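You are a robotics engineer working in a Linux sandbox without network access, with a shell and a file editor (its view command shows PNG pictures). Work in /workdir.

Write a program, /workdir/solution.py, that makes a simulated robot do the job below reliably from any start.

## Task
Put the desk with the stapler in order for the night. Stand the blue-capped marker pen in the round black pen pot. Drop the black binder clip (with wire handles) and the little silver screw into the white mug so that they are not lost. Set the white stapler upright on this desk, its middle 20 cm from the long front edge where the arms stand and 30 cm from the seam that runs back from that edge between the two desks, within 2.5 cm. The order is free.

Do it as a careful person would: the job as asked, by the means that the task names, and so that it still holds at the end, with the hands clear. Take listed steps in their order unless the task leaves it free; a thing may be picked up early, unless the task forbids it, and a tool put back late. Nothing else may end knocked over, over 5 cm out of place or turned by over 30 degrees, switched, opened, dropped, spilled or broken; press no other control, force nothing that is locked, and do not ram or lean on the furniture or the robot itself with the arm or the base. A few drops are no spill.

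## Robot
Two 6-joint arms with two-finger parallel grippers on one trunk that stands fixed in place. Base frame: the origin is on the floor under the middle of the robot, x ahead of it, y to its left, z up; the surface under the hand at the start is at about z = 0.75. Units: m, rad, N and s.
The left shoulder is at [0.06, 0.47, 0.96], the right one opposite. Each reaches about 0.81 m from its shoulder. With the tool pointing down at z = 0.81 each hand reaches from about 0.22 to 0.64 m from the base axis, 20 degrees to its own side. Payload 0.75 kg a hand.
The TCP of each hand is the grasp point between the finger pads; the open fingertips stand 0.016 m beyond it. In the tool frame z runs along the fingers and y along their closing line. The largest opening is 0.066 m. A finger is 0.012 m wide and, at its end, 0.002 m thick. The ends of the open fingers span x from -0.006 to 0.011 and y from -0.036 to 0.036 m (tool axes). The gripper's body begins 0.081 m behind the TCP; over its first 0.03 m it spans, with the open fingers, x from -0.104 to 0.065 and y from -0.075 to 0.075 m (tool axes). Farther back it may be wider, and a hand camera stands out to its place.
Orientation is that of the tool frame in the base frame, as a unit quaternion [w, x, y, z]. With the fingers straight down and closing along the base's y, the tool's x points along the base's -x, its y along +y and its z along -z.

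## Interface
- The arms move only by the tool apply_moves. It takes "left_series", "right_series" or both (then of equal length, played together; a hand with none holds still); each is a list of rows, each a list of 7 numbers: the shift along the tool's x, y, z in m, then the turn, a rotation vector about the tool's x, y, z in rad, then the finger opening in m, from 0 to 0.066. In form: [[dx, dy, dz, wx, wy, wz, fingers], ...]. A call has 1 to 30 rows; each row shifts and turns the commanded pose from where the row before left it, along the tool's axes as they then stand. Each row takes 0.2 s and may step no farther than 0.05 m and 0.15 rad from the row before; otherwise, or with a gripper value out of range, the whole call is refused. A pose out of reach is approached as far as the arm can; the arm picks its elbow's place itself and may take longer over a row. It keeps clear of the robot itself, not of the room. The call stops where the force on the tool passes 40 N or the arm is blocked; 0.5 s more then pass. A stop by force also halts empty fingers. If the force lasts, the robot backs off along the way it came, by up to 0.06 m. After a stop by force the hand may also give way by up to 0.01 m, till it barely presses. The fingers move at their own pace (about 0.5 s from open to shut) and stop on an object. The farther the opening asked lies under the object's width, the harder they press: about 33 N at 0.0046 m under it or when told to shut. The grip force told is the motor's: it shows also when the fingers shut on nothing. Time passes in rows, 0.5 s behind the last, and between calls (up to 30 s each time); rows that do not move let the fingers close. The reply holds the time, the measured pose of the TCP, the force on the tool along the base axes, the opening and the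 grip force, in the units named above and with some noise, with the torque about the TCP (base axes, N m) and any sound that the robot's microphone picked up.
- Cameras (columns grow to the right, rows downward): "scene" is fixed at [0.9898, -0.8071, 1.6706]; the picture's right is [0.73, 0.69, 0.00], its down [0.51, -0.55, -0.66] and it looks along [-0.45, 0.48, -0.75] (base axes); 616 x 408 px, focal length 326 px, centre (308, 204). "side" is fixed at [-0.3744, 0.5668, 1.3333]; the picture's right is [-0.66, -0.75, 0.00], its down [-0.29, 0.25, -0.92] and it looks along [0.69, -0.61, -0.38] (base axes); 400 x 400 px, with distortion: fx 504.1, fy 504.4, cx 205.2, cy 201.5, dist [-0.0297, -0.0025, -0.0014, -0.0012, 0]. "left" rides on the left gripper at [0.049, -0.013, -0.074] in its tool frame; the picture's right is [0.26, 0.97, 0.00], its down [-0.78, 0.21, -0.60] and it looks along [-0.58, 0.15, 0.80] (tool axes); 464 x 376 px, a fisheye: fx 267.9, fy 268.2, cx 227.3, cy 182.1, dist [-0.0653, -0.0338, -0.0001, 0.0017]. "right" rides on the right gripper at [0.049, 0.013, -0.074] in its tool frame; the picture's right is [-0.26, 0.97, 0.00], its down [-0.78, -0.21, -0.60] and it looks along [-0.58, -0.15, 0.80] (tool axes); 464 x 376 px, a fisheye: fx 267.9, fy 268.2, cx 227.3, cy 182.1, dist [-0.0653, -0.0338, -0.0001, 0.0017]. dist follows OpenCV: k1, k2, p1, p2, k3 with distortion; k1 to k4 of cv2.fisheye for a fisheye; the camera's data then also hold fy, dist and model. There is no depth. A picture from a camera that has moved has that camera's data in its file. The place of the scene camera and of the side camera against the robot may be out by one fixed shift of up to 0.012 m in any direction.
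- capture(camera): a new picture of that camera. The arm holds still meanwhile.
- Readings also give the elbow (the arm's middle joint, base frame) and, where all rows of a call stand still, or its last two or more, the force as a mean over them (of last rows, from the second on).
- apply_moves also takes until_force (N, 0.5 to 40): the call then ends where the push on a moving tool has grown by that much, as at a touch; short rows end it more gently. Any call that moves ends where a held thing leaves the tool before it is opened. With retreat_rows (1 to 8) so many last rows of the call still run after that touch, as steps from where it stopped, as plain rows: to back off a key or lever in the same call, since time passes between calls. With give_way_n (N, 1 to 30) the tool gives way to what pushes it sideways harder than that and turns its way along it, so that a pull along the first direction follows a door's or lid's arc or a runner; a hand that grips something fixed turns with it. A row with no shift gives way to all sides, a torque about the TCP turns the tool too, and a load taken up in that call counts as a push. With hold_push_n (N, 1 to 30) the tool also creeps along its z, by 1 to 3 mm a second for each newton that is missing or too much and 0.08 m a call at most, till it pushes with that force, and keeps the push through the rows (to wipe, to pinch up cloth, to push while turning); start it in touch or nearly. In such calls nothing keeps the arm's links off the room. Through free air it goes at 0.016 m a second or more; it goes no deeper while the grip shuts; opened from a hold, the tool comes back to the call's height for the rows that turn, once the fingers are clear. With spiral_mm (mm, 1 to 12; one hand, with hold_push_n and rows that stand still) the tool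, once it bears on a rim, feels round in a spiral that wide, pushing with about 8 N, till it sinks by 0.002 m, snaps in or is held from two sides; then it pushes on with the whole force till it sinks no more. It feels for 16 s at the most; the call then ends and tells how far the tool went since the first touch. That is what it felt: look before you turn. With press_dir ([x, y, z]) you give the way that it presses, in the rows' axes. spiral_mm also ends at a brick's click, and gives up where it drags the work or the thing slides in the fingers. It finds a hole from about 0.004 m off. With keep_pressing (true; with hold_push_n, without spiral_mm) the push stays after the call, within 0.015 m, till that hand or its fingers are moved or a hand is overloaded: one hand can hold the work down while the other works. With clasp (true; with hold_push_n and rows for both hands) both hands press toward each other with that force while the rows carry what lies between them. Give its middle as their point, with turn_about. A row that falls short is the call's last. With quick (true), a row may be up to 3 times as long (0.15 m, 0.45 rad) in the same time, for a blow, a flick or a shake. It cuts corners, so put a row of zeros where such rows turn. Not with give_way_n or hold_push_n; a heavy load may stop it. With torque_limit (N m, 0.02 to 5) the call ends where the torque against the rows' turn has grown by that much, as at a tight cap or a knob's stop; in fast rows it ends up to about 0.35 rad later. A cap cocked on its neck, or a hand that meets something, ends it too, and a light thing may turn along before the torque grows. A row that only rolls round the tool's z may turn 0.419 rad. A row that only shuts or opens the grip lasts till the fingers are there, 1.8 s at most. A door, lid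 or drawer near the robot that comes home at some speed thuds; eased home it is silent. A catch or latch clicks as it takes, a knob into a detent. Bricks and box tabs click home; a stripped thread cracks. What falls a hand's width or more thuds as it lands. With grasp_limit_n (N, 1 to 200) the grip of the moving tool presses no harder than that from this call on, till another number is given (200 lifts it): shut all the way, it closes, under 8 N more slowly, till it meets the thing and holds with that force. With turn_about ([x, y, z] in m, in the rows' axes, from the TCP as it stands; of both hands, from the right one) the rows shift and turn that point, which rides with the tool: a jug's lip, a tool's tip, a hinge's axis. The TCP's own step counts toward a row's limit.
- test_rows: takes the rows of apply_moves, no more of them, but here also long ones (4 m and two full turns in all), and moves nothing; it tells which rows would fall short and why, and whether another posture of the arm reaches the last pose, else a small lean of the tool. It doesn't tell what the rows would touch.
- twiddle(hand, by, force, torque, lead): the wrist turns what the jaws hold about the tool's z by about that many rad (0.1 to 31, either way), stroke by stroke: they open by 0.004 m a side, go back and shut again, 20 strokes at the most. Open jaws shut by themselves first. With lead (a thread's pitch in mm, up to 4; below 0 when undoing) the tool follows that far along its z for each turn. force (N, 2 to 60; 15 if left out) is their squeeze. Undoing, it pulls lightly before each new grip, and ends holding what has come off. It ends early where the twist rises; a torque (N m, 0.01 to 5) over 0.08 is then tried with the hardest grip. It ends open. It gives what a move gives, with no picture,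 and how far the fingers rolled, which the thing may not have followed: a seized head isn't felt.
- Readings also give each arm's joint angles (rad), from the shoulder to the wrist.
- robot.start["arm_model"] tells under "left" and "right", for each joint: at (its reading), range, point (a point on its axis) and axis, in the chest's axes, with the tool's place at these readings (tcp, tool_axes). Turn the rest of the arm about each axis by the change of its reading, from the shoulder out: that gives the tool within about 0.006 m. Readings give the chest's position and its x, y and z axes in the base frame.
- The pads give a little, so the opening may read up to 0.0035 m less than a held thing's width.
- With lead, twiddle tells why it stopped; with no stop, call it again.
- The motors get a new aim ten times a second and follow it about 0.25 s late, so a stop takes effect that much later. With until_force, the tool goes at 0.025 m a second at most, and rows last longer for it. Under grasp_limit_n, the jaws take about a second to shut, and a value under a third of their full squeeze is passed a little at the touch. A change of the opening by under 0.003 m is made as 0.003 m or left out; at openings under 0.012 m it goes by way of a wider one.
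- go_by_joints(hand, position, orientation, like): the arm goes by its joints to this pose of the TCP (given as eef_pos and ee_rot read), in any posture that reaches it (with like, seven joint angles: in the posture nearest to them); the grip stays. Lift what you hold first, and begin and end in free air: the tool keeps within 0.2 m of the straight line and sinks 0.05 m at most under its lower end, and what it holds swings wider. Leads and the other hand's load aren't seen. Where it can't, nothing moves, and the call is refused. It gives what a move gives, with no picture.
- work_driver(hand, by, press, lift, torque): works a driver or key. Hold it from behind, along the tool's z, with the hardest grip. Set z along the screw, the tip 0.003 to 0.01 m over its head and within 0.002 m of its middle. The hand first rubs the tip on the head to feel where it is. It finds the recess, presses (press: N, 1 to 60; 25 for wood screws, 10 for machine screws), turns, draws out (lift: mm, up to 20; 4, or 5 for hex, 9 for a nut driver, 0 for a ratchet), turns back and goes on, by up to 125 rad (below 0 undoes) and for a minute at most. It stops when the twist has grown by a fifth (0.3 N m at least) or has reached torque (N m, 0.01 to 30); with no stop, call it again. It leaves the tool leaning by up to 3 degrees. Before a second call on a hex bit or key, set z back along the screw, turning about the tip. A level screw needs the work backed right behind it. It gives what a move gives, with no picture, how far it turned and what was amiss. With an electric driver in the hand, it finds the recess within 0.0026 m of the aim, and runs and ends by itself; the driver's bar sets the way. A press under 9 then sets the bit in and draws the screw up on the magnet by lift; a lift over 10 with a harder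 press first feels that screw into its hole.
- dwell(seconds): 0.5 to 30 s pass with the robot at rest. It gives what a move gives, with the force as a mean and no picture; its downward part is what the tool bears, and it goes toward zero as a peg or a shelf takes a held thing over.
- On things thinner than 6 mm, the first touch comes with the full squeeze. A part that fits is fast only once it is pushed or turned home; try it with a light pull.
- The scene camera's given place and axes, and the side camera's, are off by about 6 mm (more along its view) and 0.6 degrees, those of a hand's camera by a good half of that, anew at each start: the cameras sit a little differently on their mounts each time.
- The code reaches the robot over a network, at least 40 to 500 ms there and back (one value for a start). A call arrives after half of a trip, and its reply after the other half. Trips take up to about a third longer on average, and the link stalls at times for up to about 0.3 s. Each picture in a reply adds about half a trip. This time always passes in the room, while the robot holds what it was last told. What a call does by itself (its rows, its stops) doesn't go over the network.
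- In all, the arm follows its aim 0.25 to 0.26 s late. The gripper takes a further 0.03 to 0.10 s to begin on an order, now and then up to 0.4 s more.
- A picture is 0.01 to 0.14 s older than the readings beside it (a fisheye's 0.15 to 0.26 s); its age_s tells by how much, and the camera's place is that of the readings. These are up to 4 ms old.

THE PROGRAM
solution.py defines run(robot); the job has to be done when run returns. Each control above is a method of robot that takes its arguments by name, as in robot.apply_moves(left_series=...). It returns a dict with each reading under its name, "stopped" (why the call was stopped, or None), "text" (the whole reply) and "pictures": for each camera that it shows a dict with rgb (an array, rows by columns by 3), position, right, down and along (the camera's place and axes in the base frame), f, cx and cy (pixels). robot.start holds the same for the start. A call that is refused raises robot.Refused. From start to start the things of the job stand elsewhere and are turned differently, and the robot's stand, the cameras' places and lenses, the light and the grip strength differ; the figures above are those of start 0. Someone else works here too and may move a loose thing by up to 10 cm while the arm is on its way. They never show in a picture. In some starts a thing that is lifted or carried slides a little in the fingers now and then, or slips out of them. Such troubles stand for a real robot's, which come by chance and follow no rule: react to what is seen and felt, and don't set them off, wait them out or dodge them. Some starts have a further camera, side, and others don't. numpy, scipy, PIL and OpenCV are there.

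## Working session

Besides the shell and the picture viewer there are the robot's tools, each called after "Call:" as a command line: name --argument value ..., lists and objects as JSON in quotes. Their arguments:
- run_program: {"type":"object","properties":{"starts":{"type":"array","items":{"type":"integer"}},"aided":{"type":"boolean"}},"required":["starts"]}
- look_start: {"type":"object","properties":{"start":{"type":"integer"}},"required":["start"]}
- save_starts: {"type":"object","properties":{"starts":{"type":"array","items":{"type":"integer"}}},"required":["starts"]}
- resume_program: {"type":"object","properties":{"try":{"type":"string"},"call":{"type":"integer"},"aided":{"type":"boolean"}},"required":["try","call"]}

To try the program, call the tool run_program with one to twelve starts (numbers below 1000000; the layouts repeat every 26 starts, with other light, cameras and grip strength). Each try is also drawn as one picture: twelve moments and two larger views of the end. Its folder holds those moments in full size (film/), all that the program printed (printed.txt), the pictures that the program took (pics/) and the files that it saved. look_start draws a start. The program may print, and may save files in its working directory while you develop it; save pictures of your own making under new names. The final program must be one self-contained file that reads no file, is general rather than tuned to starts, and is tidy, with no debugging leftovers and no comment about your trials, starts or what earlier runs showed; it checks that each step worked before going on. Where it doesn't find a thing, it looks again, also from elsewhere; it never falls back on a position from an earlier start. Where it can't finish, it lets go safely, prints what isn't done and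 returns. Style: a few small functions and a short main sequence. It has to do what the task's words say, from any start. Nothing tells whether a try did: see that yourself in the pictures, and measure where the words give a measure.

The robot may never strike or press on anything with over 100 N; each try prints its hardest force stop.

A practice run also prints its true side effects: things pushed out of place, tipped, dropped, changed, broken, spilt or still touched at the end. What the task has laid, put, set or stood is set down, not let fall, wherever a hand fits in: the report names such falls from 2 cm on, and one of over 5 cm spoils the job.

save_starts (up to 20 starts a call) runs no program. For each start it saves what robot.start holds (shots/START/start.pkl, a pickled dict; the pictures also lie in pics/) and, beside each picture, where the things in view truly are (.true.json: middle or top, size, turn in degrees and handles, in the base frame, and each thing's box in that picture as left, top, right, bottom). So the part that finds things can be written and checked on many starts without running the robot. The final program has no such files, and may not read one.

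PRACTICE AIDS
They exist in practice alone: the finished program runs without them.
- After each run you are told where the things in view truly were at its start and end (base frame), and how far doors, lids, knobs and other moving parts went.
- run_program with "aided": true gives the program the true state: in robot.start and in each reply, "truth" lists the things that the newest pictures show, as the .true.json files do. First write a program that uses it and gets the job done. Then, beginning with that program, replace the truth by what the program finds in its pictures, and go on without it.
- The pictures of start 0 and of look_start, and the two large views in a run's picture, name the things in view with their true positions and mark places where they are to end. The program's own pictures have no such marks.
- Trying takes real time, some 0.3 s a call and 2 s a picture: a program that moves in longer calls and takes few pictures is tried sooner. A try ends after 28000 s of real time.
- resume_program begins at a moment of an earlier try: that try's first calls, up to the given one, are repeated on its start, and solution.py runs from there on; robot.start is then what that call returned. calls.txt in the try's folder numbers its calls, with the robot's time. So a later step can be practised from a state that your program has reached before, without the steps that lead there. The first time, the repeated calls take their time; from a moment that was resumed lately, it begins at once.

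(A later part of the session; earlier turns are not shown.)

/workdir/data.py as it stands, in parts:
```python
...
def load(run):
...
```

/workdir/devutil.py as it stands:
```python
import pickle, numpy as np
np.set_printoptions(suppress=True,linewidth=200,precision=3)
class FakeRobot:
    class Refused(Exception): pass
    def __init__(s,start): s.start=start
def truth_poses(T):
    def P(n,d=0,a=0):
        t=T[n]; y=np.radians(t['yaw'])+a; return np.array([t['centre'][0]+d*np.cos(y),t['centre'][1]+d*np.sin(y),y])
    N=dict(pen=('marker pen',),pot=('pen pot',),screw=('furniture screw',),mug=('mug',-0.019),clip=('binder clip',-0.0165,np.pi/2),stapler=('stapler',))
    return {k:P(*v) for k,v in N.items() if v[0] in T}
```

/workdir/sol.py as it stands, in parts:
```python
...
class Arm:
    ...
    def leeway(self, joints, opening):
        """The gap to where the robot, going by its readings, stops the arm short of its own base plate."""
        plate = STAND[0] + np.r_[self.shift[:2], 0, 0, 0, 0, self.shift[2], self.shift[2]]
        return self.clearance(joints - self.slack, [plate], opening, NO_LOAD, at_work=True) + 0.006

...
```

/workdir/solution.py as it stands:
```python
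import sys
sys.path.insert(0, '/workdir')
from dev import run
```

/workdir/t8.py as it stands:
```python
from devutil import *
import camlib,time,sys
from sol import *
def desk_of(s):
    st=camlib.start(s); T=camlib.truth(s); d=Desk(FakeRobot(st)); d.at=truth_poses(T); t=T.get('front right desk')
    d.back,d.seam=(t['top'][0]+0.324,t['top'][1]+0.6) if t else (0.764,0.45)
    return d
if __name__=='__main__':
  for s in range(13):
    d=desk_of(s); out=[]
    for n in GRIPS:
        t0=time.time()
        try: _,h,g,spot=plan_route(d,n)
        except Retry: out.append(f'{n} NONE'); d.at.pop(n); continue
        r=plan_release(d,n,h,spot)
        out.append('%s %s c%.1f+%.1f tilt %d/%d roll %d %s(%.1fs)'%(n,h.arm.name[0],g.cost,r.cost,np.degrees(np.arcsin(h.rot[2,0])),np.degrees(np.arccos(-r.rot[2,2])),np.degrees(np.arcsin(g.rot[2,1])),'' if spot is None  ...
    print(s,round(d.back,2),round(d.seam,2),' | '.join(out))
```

View /workdir/v/a.png

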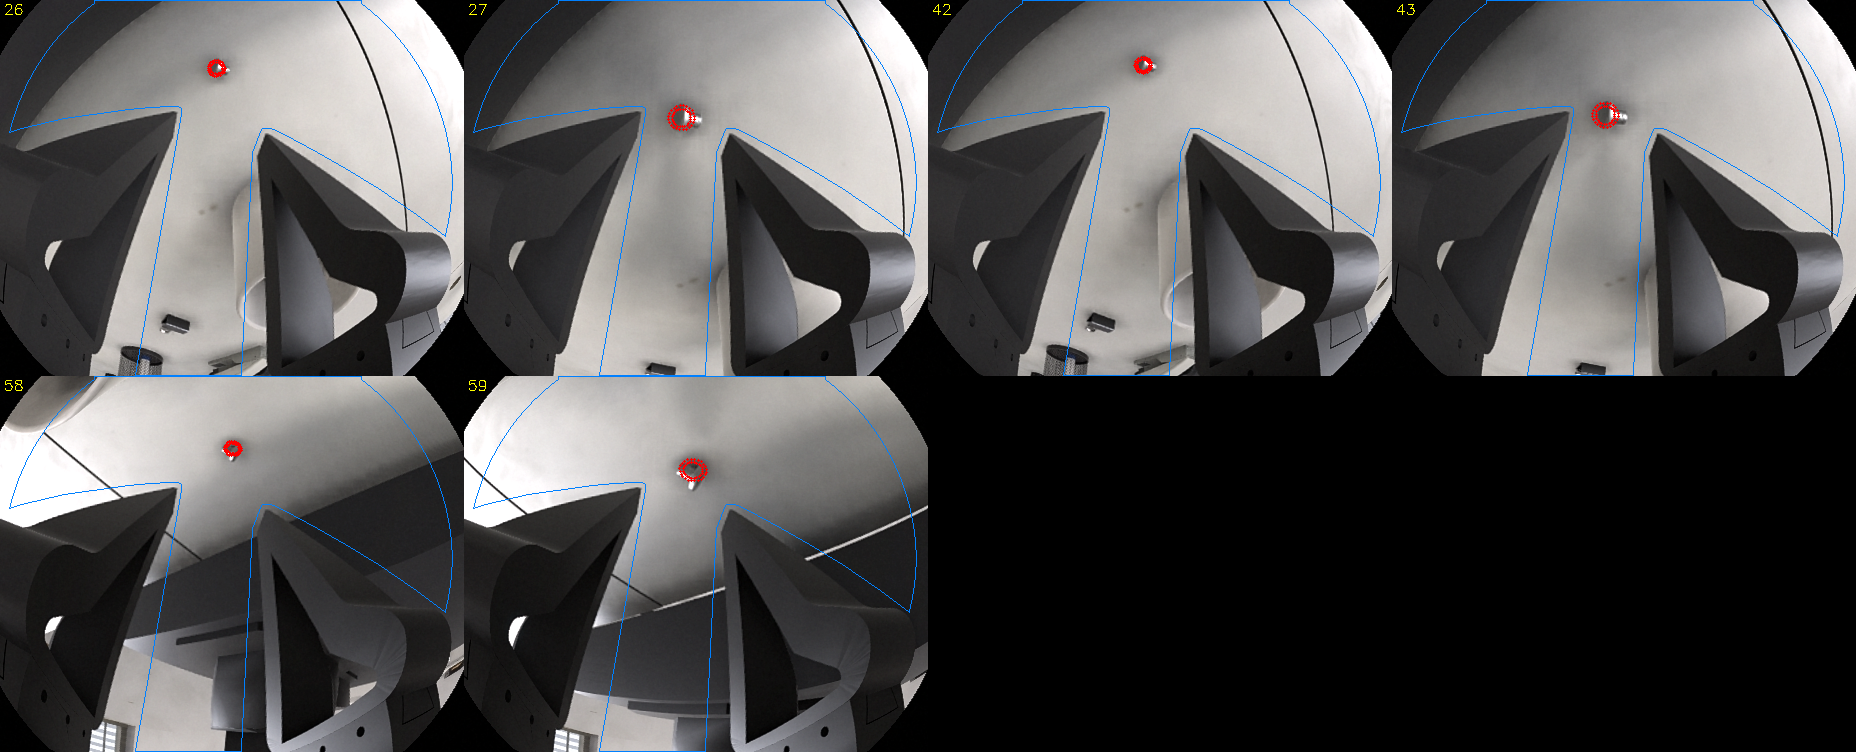

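```bash
cd /workdir && cat t56.py | head -40; python - <<'E'
import pickle,numpy as np,sol,glob
class R: pass
for run in ['030_start163','028_start163']:
    r=R(); r.start,V,_=pickle.load(open(f'runs/{run}/views.pkl','rb'))
    a=sol.Arm(r,'left')
    C=pickle.load(open(f'runs/{run}/calls.pkl','rb'))
    for n,name,k,rr in C:
        q=np.delete(rr['left_joint angles'],2)
        l=a.leeway(q,0.032)
        t=rr['text']
        if l<0.02 : print(run,n,np.round(rr['left_eef_pos'],4),'%.1f'%(l*1e3),'[0.0, 0.0]' in t,'would meet' in t)
E
```

```text
from t8 import *
for s in range(13):
    d=desk_of(s); out=[]
    for n in GRIPS:
        c,h,g,spot=plan_route(d,n); r=plan_release(d,n,h,spot)
        sp=lambda m:h.arm.solve(m.stops,m.rot)[1].min()*200
        out.append('%s %s c%.1f+%.1f t%d r%d sp%.0f/%.0f%s'%(n[:3],h.arm.name[0],g.cost,r.cost,np.degrees(np.arcsin(h.rot[2,0])),np.degrees(np.arcsin(g.rot[2,1])),sp(g),sp(r),'' if spot is None else ' TWO direct %.1f'%plan_transfer(d,n,d.at[n]).cost)); d.at.pop(n)
    print(s,' | '.join(out))
030_start163 172 [0.2419 0.3803 0.8091] 19.9 False False
030_start163 173 [0.2409 0.3804 0.8036] 16.8 False False
030_start163 174 [0.239  0.3821 0.7975] 12.6 False False
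030_start163 175 [0.2383 0.3824 0.7925] 10.3 False False
030_start163 177 [0.2386 0.3824 0.7909] 9.9 False False
030_start163 178 [0.2381 0.3828 0.7881] 9.7 False False
030_start163 179 [0.2387 0.3822 0.7847] 9.9 False False
030_start163 180 [0.2383 0.3819 0.7825] 9.8 False False
030_start163 181 [0.2403 0.3809 0.7806] 11.4 False False
030_start163 182 [0.2392 0.3816 0.7779] 9.1 False False
030_start163 183 [0.2388 0.381  0.7742] 5.3 False False
030_start163 184 [0.2385 0.3816 0.7713] 2.3 False False
030_start163 185 [0.2374 0.3819 0.7676] -1.4 False False
030_start163 186 [0.2371 0.3826 0.765 ] -4.1 True False
030_start163 187 [0.2372 0.3825 0.765 ] -4.1 True False
030_start163 188 [0.2372 0.3825 0.765 ] -4.1 True True
030_start163 189 [0.2335 0.3857 0.7662] -2.4 False False
030_start163 190 [0.2348 0.3842 0.771 ] 1.9 False False
030_start163 191 [0.2386 0.3822 0.769 ] 0.7 False False
030_start163 192 [0.2391 0.3819 0.7688] 0.6 False False
030_start163 193 [0.2338 0.3853 0.786 ] 6.6 False False
030_start163 194 [0.2338 0.3853 0.786 ] 6.6 False False
030_start163 248 [0.242  0.3823 0.8102] 19.3 False False
030_start163 249 [0.2396 0.3833 0.8056] 17.3 False False
030_start163 250 [0.239  0.3831 0.8003] 13.6 False False
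030_start163 251 [0.2393 0.383  0.7932] 11.1 False False
030_start163 253 [0.2381 0.3824 0.7923] 9.3 False False
030_start163 254 [0.2402 0.381  0.7899] 10.8 False False
030_start163 255 [0.2391 0.3823 0.7871] 9.9 False False
030_start163 256 [0.2378 0.3823 0.7845] 9.1 False False
030_start163 257 [0.2371 0.383  0.782 ] 8.6 False False
030_start163 258 [0.2375 0.3823 0.7785] 8.9 False False
030_start163 259 [0.2375 0.3829 0.776 ] 7.1 False False
030_start163 260 [0.2382 0.3817 0.7726] 3.8 False False
030_start163 261 [0.2367 0.3823 0.7691] 0.1 False False
030_start163 262 [0.2369 0.3818 0.7663] -2.7 True False
030_start163 263 [0.2371 0.3818 0.7655] -3.4 True False
030_start163 264 [0.2371 0.3818 0.7654] -3.4 True False
030_start163 265 [0.2334 0.3858 0.766 ] -2.1 False False
030_start163 266 [0.2342 0.3846 0.7701] 1.6 False False
030_start163 267 [0.2382 0.3825 0.7735] 4.6 False False
030_start163 268 [0.238  0.3821 0.7735] 4.5 False False
030_start163 335 [0.2427 0.3876 0.7837] 18.8 False False
030_start163 336 [0.2424 0.3864 0.7803] 15.3 False False
030_start163 337 [0.2432 0.3875 0.7782] 13.6 False False
030_start163 338 [0.2431 0.3866 0.7746] 11.3 False False
030_start163 339 [0.2427 0.3872 0.7714] 8.6 False False
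030_start163 340 [0.242  0.3869 0.7689] 6.8 False False
030_start163 341 [0.2416 0.3864 0.7658] 4.6 False False
030_start163 342 [0.2419 0.3865 0.7646] 4.2 False False
030_start163 343 [0.242  0.3865 0.7647] 4.5 False False
030_start163 344 [0.2438 0.3859 0.7659] 6.3 False False
030_start163 345 [0.2437 0.3859 0.766 ] 6.3 False False
028_start163 127 [ 0.2715 -0.0316  0.7694] 18.9 False False
028_start163 128 [ 0.2722 -0.0313  0.7679] 19.5 False False
028_start163 132 [ 0.2729 -0.032   0.7692] 19.6 False False
028_start163 133 [ 0.2724 -0.0321  0.7697] 19.5 False False
028_start163 208 [0.2409 0.3792 0.8135] 19.4 False False
028_start163 209 [0.2426 0.3816 0.8081] 19.4 False False
028_start163 210 [0.239  0.3809 0.8018] 14.7 False False
028_start163 211 [0.2395 0.3808 0.7957] 12.2 False False
028_start163 212 [0.2387 0.3828 0.7901] 10.2 False False
028_start163 214 [0.2403 0.3826 0.7888] 11.2 False False
028_start163 215 [0.2429 0.3814 0.7861] 13.2 False False
028_start163 216 [0.2417 0.3816 0.7831] 12.8 False False
028_start163 217 [0.241  0.3821 0.7813] 11.8 False False
028_start163 218 [0.2401 0.3826 0.7771] 8.2 False False
028_start163 219 [0.2394 0.3834 0.7744] 5.6 False False
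028_start163 220 [0.24   0.3829 0.7724] 3.9 False False
028_start163 221 [0.2399 0.3831 0.7693] 1.0 False False
028_start163 222 [0.2391 0.3829 0.7661] -2.5 True False
028_start163 223 [0.2389 0.3831 0.7657] -3.3 True False
028_start163 224 [0.2389 0.3831 0.7657] -3.3 True False
028_start163 225 [0.2353 0.3852 0.7669] -1.7 False False
028_start163 226 [0.2418 0.3817 0.7746] 6.0 False False
028_start163 227 [0.239  0.3837 0.77  ] 1.0 False False
028_start163 228 [0.2389 0.3839 0.7697] 0.7 False False
028_start163 229 [0.2414 0.3843 0.7732] 4.8 False False
028_start163 230 [0.2412 0.384  0.7733] 4.8 False False
028_start163 286 [0.2461 0.3866 0.799 ] 19.2 False False
028_start163 287 [0.2456 0.3875 0.7936] 17.3 False False
028_start163 289 [0.2451 0.387  0.7927] 16.1 False False
028_start163 290 [0.245  0.3865 0.7897] 16.1 False False
028_start163 291 [0.2461 0.3881 0.7875] 17.0 False False
028_start163 292 [0.246  0.3859 0.7844] 16.4 False False
028_start163 293 [0.2449 0.3865 0.782 ] 13.9 False False
028_start163 294 [0.2446 0.3862 0.7781] 10.8 False False
028_start163 295 [0.2449 0.3864 0.776 ] 8.1 False False
028_start163 296 [0.2453 0.3863 0.7734] 6.1 False False
028_start163 297 [0.2441 0.3869 0.7695] 2.4 False False
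028_start163 298 [0.2446 0.3869 0.767 ] -0.2 False False
028_start163 299 [0.2443 0.387  0.7653] -1.5 False False
028_start163 300 [0.2444 0.3869 0.7652] -1.9 False False
028_start163 301 [0.242  0.3881 0.7657] -1.7 False False
028_start163 302 [0.2454 0.3856 0.77  ] 3.2 False False
028_start163 303 [0.243  0.3879 0.7681] 0.3 False False
028_start163 304 [0.2425 0.3885 0.7679] -0.0 False False
028_start163 305 [0.2439 0.3869 0.7959] 15.9 False False
028_start163 306 [0.2451 0.3881 0.7912] 15.8 False False
```

```bash
cd /workdir && python t56.py > /tmp/before.txt; sed -i 's/at_work=True) + 0.006/at_work=True) + 0.002/' sol.py; python t56.py > /tmp/after.txt; diff /tmp/before.txt /tmp/after.txt; cat /tmp/after.txt; cat t8.py | head -30; cat t43.py
```

```text
0 pen r c0.3+1.8 t-24 r0 sp60/52 | scr l c0.1+0.0 t0 r0 sp107/142 | cli r c0.2+2.2 t8 r0 sp59/9 | sta l c2.6+0.0 t24 r0 sp12/61
1 pen r c2.3+2.2 t-16 r10 sp10/67 | scr l c0.1+0.1 t0 r0 sp110/50 | cli l c0.1+0.1 t0 r0 sp72/50 | sta l c3.1+0.1 t-32 r8 sp9/67
2 pen r c0.6+2.8 t-8 r0 sp43/65 | scr l c0.1+0.1 t0 r0 sp95/154 | cli l c1.0+0.2 t32 r0 sp21/144 | sta l c2.6+0.1 t32 r-8 sp14/57
3 pen l c0.4+1.9 t-24 r0 sp77/55 | scr l c0.1+0.1 t0 r0 sp75/131 | cli l c0.6+0.1 t-8 r0 sp32/113 | sta l c1.5+0.1 t24 r0 sp23/80
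4 pen l c0.4+2.2 t-24 r0 sp54/32 | scr l c0.3+0.1 t16 r0 sp80/145 | cli l c1.3+0.2 t24 r0 sp29/110 | sta l c1.9+0.1 t32 r0 sp28/56
5 pen r c0.4+1.9 t-24 r0 sp113/65 | scr l c0.1+0.1 t0 r0 sp109/65 | cli l c0.1+0.1 t8 r0 sp48/54 | sta l c2.4+0.1 t32 r-8 sp12/53
6 pen r c0.4+1.8 t-24 r0 sp81/80 | scr l c7.1+0.3 t40 r10 sp138/130 | cli l c0.1+0.1 t0 r0 sp82/142 | sta l c1.3+0.1 t24 r0 sp40/77
7 pen l c0.4+2.2 t-24 r0 sp78/32 | scr l c1.2+0.1 t-16 r0 sp62/121 | cli l c0.1+0.1 t0 r0 sp86/133 | sta l c1.3+0.1 t24 r0 sp23/76
8 pen r c0.2+2.2 t-16 r0 sp59/68 | scr l c0.1+0.1 t8 r0 sp124/162 | cli l c0.5+0.2 t24 r0 sp41/170 | sta l c3.3+0.1 t32 r-7 sp11/48
9 pen r c0.4+1.9 t-24 r0 sp66/62 | scr l c0.1+0.1 t0 r0 sp95/69 | cli l c2.1+0.2 t32 r0 sp22/73 | sta l c4.8+0.1 t32 r-22 sp8/57
10 pen r c1.6+1.6 t-32 r0 sp75/51 | scr l c0.2+0.1 t0 r0 sp71/99 | cli l c1.1+0.2 t32 r0 sp14/105 | sta l c1.3+0.1 t32 r0 sp65/53
11 pen r c0.4+2.0 t-24 r0 sp117/43 | scr l c1.6+0.2 t32 r0 sp147/74 | cli l c0.3+0.1 t-8 r0 sp59/111 | sta l c2.0+0.0 t24 r0 sp14/71
12 pen l c2.7+2.4 t-24 r-10 sp94/17 | scr l c0.1+0.1 t0 r0 sp96/93 | cli l c0.1+0.1 t0 r0 sp55/100 | sta l c3.4+0.1 t32 r-16 sp15/66
from devutil import *
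import camlib,time,sys
from sol import *
def desk_of(s):
    st=camlib.start(s); T=camlib.truth(s); d=Desk(FakeRobot(st)); d.at=truth_poses(T); t=T.get('front right desk')
    d.back,d.seam=(t['top'][0]+0.324,t['top'][1]+0.6) if t else (0.764,0.45)
    return d
if __name__=='__main__':
  for s in range(13):
    d=desk_of(s); out=[]
    for n in GRIPS:
        t0=time.time()
        try: _,h,g,spot=plan_route(d,n)
        except Retry: out.append(f'{n} NONE'); d.at.pop(n); continue
        r=plan_release(d,n,h,spot)
        out.append('%s %s c%.1f+%.1f tilt %d/%d roll %d %s(%.1fs)'%(n,h.arm.name[0],g.cost,r.cost,np.degrees(np.arcsin(h.rot[2,0])),np.degrees(np.arccos(-r.rot[2,2])),np.degrees(np.arcsin(g.rot[2,1])),'' if spot is None else spot,time.time()-t0)); d.at.pop(n)
    print(s,round(d.back,2),round(d.seam,2),' | '.join(out))
from t8 import *
import sol, collections
R=dict(pen=((70,260),(340,630)),pot=((245,505),(460,700)),screw=((80,285),(50,305)),mug=((200,425),(40,225)),clip=((235,475),(295,490)),stapler=((465,490),(205,385)))
def outline(n,p):
    pts=[]
    for x,l,w,r,h in SOLIDS[n]:
        for a in np.linspace(-l,l,7):
            for b in (-w,0,w):
                for t in np.arange(8)*np.pi/4: pts.append([x+a+r*np.cos(t),b+r*np.sin(t),0.005])
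    return placed(np.array(pts),p)
def layout(seed):
    g=np.random.default_rng(seed); d=desk_of(0)
    d.back,d.seam=[(0.714,0.4),(0.764,0.45),(0.814,0.45),(0.764,0.5),(0.714,0.45),(0.764,0.4),(0.814,0.5),(0.764,0.45)][g.integers(8)]
    d.at={}
    for n in ('stapler','mug','pot','clip','screw','pen'):
        while True:
            (a,b),(c,e)=R[n]; p=np.array([d.back-0.614+g.uniform(a,b)/1e3,d.seam-g.uniform(c,e)/1e3,np.radians(-81) if n=='stapler' else g.uniform(-np.pi,np.pi)])
            others=d.blocks(n,'pen')[5:]
            if n in('mug','pot') and np.linalg.norm(p[:2]-d.goal())<0.12: continue
            if not others or distance(outline(n,p),others).min()>0.03: break
        d.at[n]=p
    return d,g
if __name__=='__main__':
  cnt=collections.Counter()
  for seed in range(int(sys.argv[1]),int(sys.argv[2])):
    d,g=layout(seed); moved=None
    if seed%2:
        moved=THINGS[g.integers(6)]
        for _ in range(50):
            a=g.uniform(0,6.28); r=g.uniform(0.04,0.1); p=d.at[moved]+[r*np.cos(a),r*np.sin(a),g.uniform(-.25,.25)]
            o=outline(moved,p)
            if distance(o,d.blocks(moved,'pen')).min()>0.015 and o[:,0].min()>max(0.19,d.back-0.6): d.at[moved]=p; break
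    todo=list(GRIPS)
    for k in range(2):
      for n in list(todo):
        try:
            c,h,gr,spot=plan_route(d,n); cnt[n,'two' if spot is not None else 'ok' if c<5 else 'awk' if c<10 else 'tight']+=1; todo.remove(n); d.at.pop(n)
        except Retry: pass
    for n in todo: cnt[n,'NONE']+=1; print(seed,n,'moved',moved,d.back,d.seam,{k:v.round(3).tolist() for k,v in d.at.items()},flush=True)
  print(sorted(cnt.items()))
```

```bash
cd /workdir && cp sol.py solution.py && cp sol.py sol_v11.py && python -c "import solution" && awk 'length>120' solution.py | wc -l; grep -n "truth\|open(\|pickle\|print(" solution.py
```

```text
0
1064:            print(trouble)
1094:            print(f"Not done: the {name} was not seen in its place.")
```

Call:
run_program --starts '[16,17,18,19,20]' --aided false

```text
start 16: the program ran to its end; ended at 381 s after 314 calls; force stops 0; side effects: none; picture: runs/031_start16/film.png
truly, at the start (base frame, m): marker pen middle [0.283, -0.051, 0.759], turned 45.0 degrees; pen pot middle [0.48, -0.257, 0.799], turned -51.0 degrees; furniture screw middle [0.223, 0.201, 0.756], turned -73.0 degrees; mug middle [0.382, 0.258, 0.797], turned -146.0 degrees; binder clip middle [0.461, 0.122, 0.758], turned 104.0 degrees; stapler middle [0.569, 0.056, 0.763], turned -81.0 degrees; front right desk top [0.39, -0.2, 0.75], turned -90.0 degrees; stapler arm middle [0.569, 0.055, 0.792], turned to 0.0 degrees (shut 0.0, open 7.0); staple magazine middle [0.568, 0.058, 0.771], turned to -0.0 degrees (shut 0.0, open 6.0); phone stand cradle middle [0.658, 0.012, 0.787], turned to 0.0 degrees (shut 0.0, open 50.0); phone stand middle [0.654, 0.009, 0.76], turned -81.0 degrees; camera ball head middle [0.643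, 0.111, 0.767], turned -90.0 degrees
truly, at the end (base frame, m): marker pen middle [0.479, -0.252, 0.822], turned -22.0 degrees; pen pot middle [0.48, -0.257, 0.799], turned -51.0 degrees; furniture screw middle [0.394, 0.244, 0.763], turned -26.0 degrees; mug middle [0.382, 0.258, 0.797], turned -146.0 degrees; binder clip middle [0.392, 0.265, 0.765], turned 113.0 degrees; stapler middle [0.295, 0.101, 0.763], turned -165.0 degrees; front right desk top [0.39, -0.2, 0.75], turned -90.0 degrees
truly, parts that move: stapler arm turns from 0 (shut) to 7 (open) degrees: 0 at the start, 0 to 0 on the way, 0 at the end; staple magazine turns from 0 (shut) to 6 (open) degrees: -0 at the start, -0 to -0 on the way, -0 at the end; phone stand cradle turns from 0 (shut) to 50 (open) degrees: 0 at the start, 0 to 0 on the way, 0 at the end; ball head thumb screw turns from 0 (shut) to 180 (open) degrees: 0 at the start, 0 to 0 on the way, 0 at the end; ball head camera plate turns from 0 (shut) to 120 (open) degrees: -0 at the start, -0 to -0 on the way, -0 at the end; clamp jaw slides from 0 (shut) to 32 (open) mm: -0 at the start, -0 to -0 on the way, -0 at the end

start 17: the program ran to its end; ended at 371 s after 317 calls; force stops 0; side effects: none; picture: runs/031_start17/film.png
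truly, at the start (base frame, m): marker pen middle [0.312, -0.193, 0.759], turned 6.0 degrees; pen pot middle [0.541, -0.066, 0.799], turned -58.0 degrees; furniture screw middle [0.315, 0.342, 0.756], turned -169.0 degrees; mug middle [0.47, 0.375, 0.797], turned 145.0 degrees; binder clip middle [0.387, 0.031, 0.758], turned -116.0 degrees; stapler middle [0.618, 0.22, 0.763], turned -81.0 degrees; front right desk top [0.44, -0.15, 0.75], turned -90.0 degrees; stapler arm middle [0.618, 0.219, 0.792], turned to 0.0 degrees (shut 0.0, open 7.0); ball head thumb screw middle [0.696, 0.189, 0.768], turned to 0.0 degrees (shut 0.0, open 180.0); camera ball head middle [0.694, 0.161, 0.767], turned -90.0 degrees; ball head camera plate middle [0.717, 0.142, 0.767], turned to -0.0 degrees (shut 0.0, open 120.0); phone stand cradle middle [0.708, 0.062, 0.787], turned to 0.0 degrees (shut 0.0, open 50.0)
truly, at the end (base frame, m): marker pen middle [0.54, -0.069, 0.822], turned 8.0 degrees; pen pot middle [0.541, -0.066, 0.799], turned -58.0 degrees; mug middle [0.47, 0.375, 0.797], turned 145.0 degrees; binder clip middle [0.471, 0.357, 0.782], turned -49.0 degrees; stapler middle [0.35, 0.154, 0.763], turned -151.0 degrees; front right desk top [0.44, -0.15, 0.75], turned -90.0 degrees
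truly, parts that move: stapler arm turns from 0 (shut) to 7 (open) degrees: 0 at the start, 0 to 0 on the way, 0 at the end; ball head thumb screw turns from 0 (shut) to 180 (open) degrees: 0 at the start, 0 to 0 on the way, 0 at the end; ball head camera plate turns from 0 (shut) to 120 (open) degrees: -0 at the start, -0 to -0 on the way, -0 at the end; phone stand cradle turns from 0 (shut) to 50 (open) degrees: 0 at the start, 0 to 0 on the way, 0 at the end; staple magazine turns from 0 (shut) to 6 (open) degrees: -0 at the start, -0 to -0 on the way, -0 at the end; clamp jaw slides from 0 (shut) to 32 (open) mm: -0 at the start, -0 to -0 on the way, -0 at the end

start 18: the program ran to its end; ended at 388 s after 312 calls; force stops 0; side effects: none; picture: runs/031_start18/film.png
truly, at the start (base frame, m): marker pen middle [0.254, -0.048, 0.759], turned 102.0 degrees; pen pot middle [0.389, -0.122, 0.799], turned 154.0 degrees; furniture screw middle [0.364, 0.423, 0.756], turned 165.0 degrees; mug middle [0.467, 0.457, 0.797], turned 154.0 degrees; binder clip middle [0.416, 0.16, 0.758], turned 126.0 degrees; stapler middle [0.57, 0.272, 0.763], turned -81.0 degrees; front right desk top [0.39, -0.1, 0.75], turned -90.0 degrees; stapler arm middle [0.57, 0.271, 0.792], turned to 0.0 degrees (shut 0.0, open 7.0); phone clamp middle [0.642, -0.246, 0.763], turned -91.0 degrees
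truly, at the end (base frame, m): marker pen middle [0.391, -0.117, 0.822], turned -29.0 degrees; pen pot middle [0.389, -0.122, 0.799], turned 154.0 degrees; furniture screw middle [0.468, 0.466, 0.761], turned 128.0 degrees; mug middle [0.467, 0.457, 0.797], turned 154.0 degrees; binder clip middle [0.482, 0.446, 0.765], turned 144.0 degrees; stapler middle [0.303, 0.201, 0.763], turned -105.0 degrees; front right desk top [0.39, -0.1, 0.75], turned -90.0 degrees; stapler arm middle [0.302, 0.2, 0.792], turned to 0.0 degrees (shut 0.0, open 7.0)
truly, parts that move: stapler arm turns from 0 (shut) to 7 (open) degrees: 0 at the start, 0 to 0 on the way, 0 at the end; staple magazine turns from 0 (shut) to 6 (open) degrees: -0 at the start, -0 to -0 on the way, -0 at the end; ball head thumb screw turns from 0 (shut) to 180 (open) degrees: 0 at the start, 0 to 0 on the way, 0 at the end; phone stand cradle turns from 0 (shut) to 50 (open) degrees: 0 at the start, 0 to 0 on the way, 0 at the end; ball head camera plate turns from 0 (shut) to 120 (open) degrees: -0 at the start, -0 to -0 on the way, -0 at the end; clamp jaw slides from 0 (shut) to 32 (open) mm: -0 at the start, -0 to -0 on the way, -0 at the end

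start 19: the program ran to its end; ended at 390 s after 334 calls; force stops 0; side effects: none; picture: runs/031_start19/film.png
truly, at the start (base frame, m): marker pen middle [0.277, -0.043, 0.759], turned 59.0 degrees; pen pot middle [0.579, -0.029, 0.799], turned -25.0 degrees; furniture screw middle [0.246, 0.437, 0.756], turned -33.0 degrees; mug middle [0.395, 0.429, 0.797], turned -108.0 degrees; binder clip middle [0.385, 0.138, 0.758], turned 27.0 degrees; stapler middle [0.622, 0.191, 0.763], turned -81.0 degrees; front right desk top [0.44, -0.1, 0.75], turned -90.0 degrees
truly, at the end (base frame, m): marker pen middle [0.584, -0.038, 0.822], turned -72.0 degrees; pen pot middle [0.579, -0.029, 0.799], turned -25.0 degrees; furniture screw middle [0.379, 0.459, 0.761], turned 163.0 degrees; mug middle [0.395, 0.429, 0.797], turned -108.0 degrees; binder clip middle [0.416, 0.446, 0.782], turned 28.0 degrees; stapler middle [0.348, 0.201, 0.763], turned -149.0 degrees; front right desk top [0.44, -0.1, 0.75], turned -90.0 degrees; stapler arm middle [0.347, 0.2, 0.792], turned to 0.0 degrees (shut 0.0, open 7.0)
truly, parts that move: stapler arm turns from 0 (shut) to 7 (open) degrees: 0 at the start, 0 to 0.3 on the way, 0 at the end; staple magazine turns from 0 (shut) to 6 (open) degrees: -0 at the start, -0 to 0.4 on the way, -0 at the end; ball head thumb screw turns from 0 (shut) to 180 (open) degrees: 0 at the start, 0 to 0 on the way, 0 at the end; phone stand cradle turns from 0 (shut) to 50 (open) degrees: 0 at the start, 0 to 0 on the way, 0 at the end; ball head camera plate turns from 0 (shut) to 120 (open) degrees: -0 at the start, -0 to -0 on the way, -0 at the end; clamp jaw slides from 0 (shut) to 32 (open) mm: -0 at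 the start, -0 to -0 on the way, -0 at the end

start 20: the program ran to its end; ended at 449 s after 361 calls; force stops 0; side effects: none; picture: runs/031_start20/film.png
truly, at the start (base frame, m): marker pen middle [0.276, -0.123, 0.759], turned 143.0 degrees; pen pot middle [0.411, -0.238, 0.799], turned 29.0 degrees; furniture screw middle [0.283, 0.378, 0.756], turned 116.0 degrees; mug middle [0.433, 0.333, 0.797], turned 50.0 degrees; binder clip middle [0.428, 0.016, 0.758], turned -78.0 degrees; stapler middle [0.568, 0.093, 0.763], turned -81.0 degrees; front right desk top [0.39, -0.2, 0.75], turned -90.0 degrees; stapler arm middle [0.568, 0.092, 0.792], turned to 0.0 degrees (shut 0.0, open 7.0); staple magazine middle [0.567, 0.095, 0.771], turned to -0.0 degrees (shut 0.0, open 6.0); phone stand cradle middle [0.658, 0.012, 0.787], turned to 0.0 degrees (shut 0.0, open 50.0); phone stand middle [0.654, 0.009, 0.76], turned -81.0 degrees; ball head thumb screw middle [0.646, 0.139, 0.768], turned to 0.0 degrees (shut 0.0, open 180.0); camera ball head middle [0.644, 0.111, 0.767], turned -90.0 degrees; ball head camera plate middle [0.667, 0.092, 0.767], turned to -0.0 degrees (shut 0.0, open 120.0)
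truly, at the end (base frame, m): marker pen middle [0.415, -0.241, 0.822], turned 64.0 degrees; pen pot middle [0.411, -0.238, 0.799], turned 29.0 degrees; furniture screw middle [0.426, 0.299, 0.761], turned -80.0 degrees; mug middle [0.433, 0.333, 0.797], turned 50.0 degrees; binder clip middle [0.415, 0.329, 0.782], turned -116.0 degrees; stapler middle [0.287, 0.101, 0.763], turned -150.0 degrees; front right desk top [0.39, -0.2, 0.75], turned -90.0 degrees
truly, parts that move: stapler arm turns from 0 (shut) to 7 (open) degrees: 0 at the start, 0 to 0 on the way, 0 at the end; staple magazine turns from 0 (shut) to 6 (open) degrees: -0 at the start, -0 to -0 on the way, -0 at the end; phone stand cradle turns from 0 (shut) to 50 (open) degrees: 0 at the start, 0 to 0 on the way, 0 at the end; ball head thumb screw turns from 0 (shut) to 180 (open) degrees: 0 at the start, 0 to 0 on the way, 0 at the end; ball head camera plate turns from 0 (shut) to 120 (open) degrees: -0 at the start, -0 to -0 on the way, -0 at the end; clamp jaw slides from 0 (shut) to 32 (open) mm: -0 at the start, -0 to -0 on the way, -0 at the end
the stapler is not where it was
```

```bash
cd /workdir && ls runs/031_start17/pics | tr '\n' ' ' | cut -c1-1500; cat > sheet.py <<'E'
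import sys,glob,cv2,numpy as np
f=sorted(glob.glob(f'runs/{sys.argv[1]}/pics/*.png'))
f=[p for p in f if 'left' in p or 'right' in p][int(sys.argv[2]):int(sys.argv[3])]
ims=[]
for p in f:
    im=cv2.imread(p); cv2.putText(im,p.split('/')[-1],(5,18),0,0.6,(0,255,255),2); ims.append(im)
while len(ims)%4: ims.append(ims[0]*0)
cv2.imwrite('v/a.png',np.vstack([np.hstack(ims[i:i+4]) for i in range(0,len(ims),4)]))
E
python sheet.py 031_start17 -19 -7
```

```text
000_left.json 000_left.png 000_right.json 000_right.png 000_scene.json 000_scene.png 000_side.json 000_side.png 003_left.json 003_left.png 006_left.json 006_left.png 008_left.json 008_left.png 010_left.json 010_left.png 012_left.json 012_left.png 015_left.json 015_left.png 019_right.json 019_right.png 022_right.json 022_right.png 024_right.json 024_right.png 026_right.json 026_right.png 028_right.json 028_right.png 031_right.json 031_right.png 037_left.json 037_left.png 042_left.json 042_left.png 047_right.json 047_right.png 056_right.json 056_right.png 072_right.json 072_right.png 094_right.json 094_right.png 137_right.json 137_right.png 146_right.json 146_right.png 151_left.json 151_left.png 156_left.json 156_left.png 161_left.json 161_left.png 176_left.json 176_left.png 195_left.json 195_left.png 215_left.json 215_left.png 220_left.json 220_left.png 222_left.json 222_left.png 227_left.json 227_left.png 242_left.json 242_left.png 261_left.json 261_left.png 277_left.json 277_left.png 282_left.json 282_left.png 284_left.json 284_left.png 287_left.json 287_left.png 292_left.json 292_left.png 298_left.json 298_left.png 346_left.json 346_left.png 348_left.json 348_left.png 350_left.json 350_left.png 
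```

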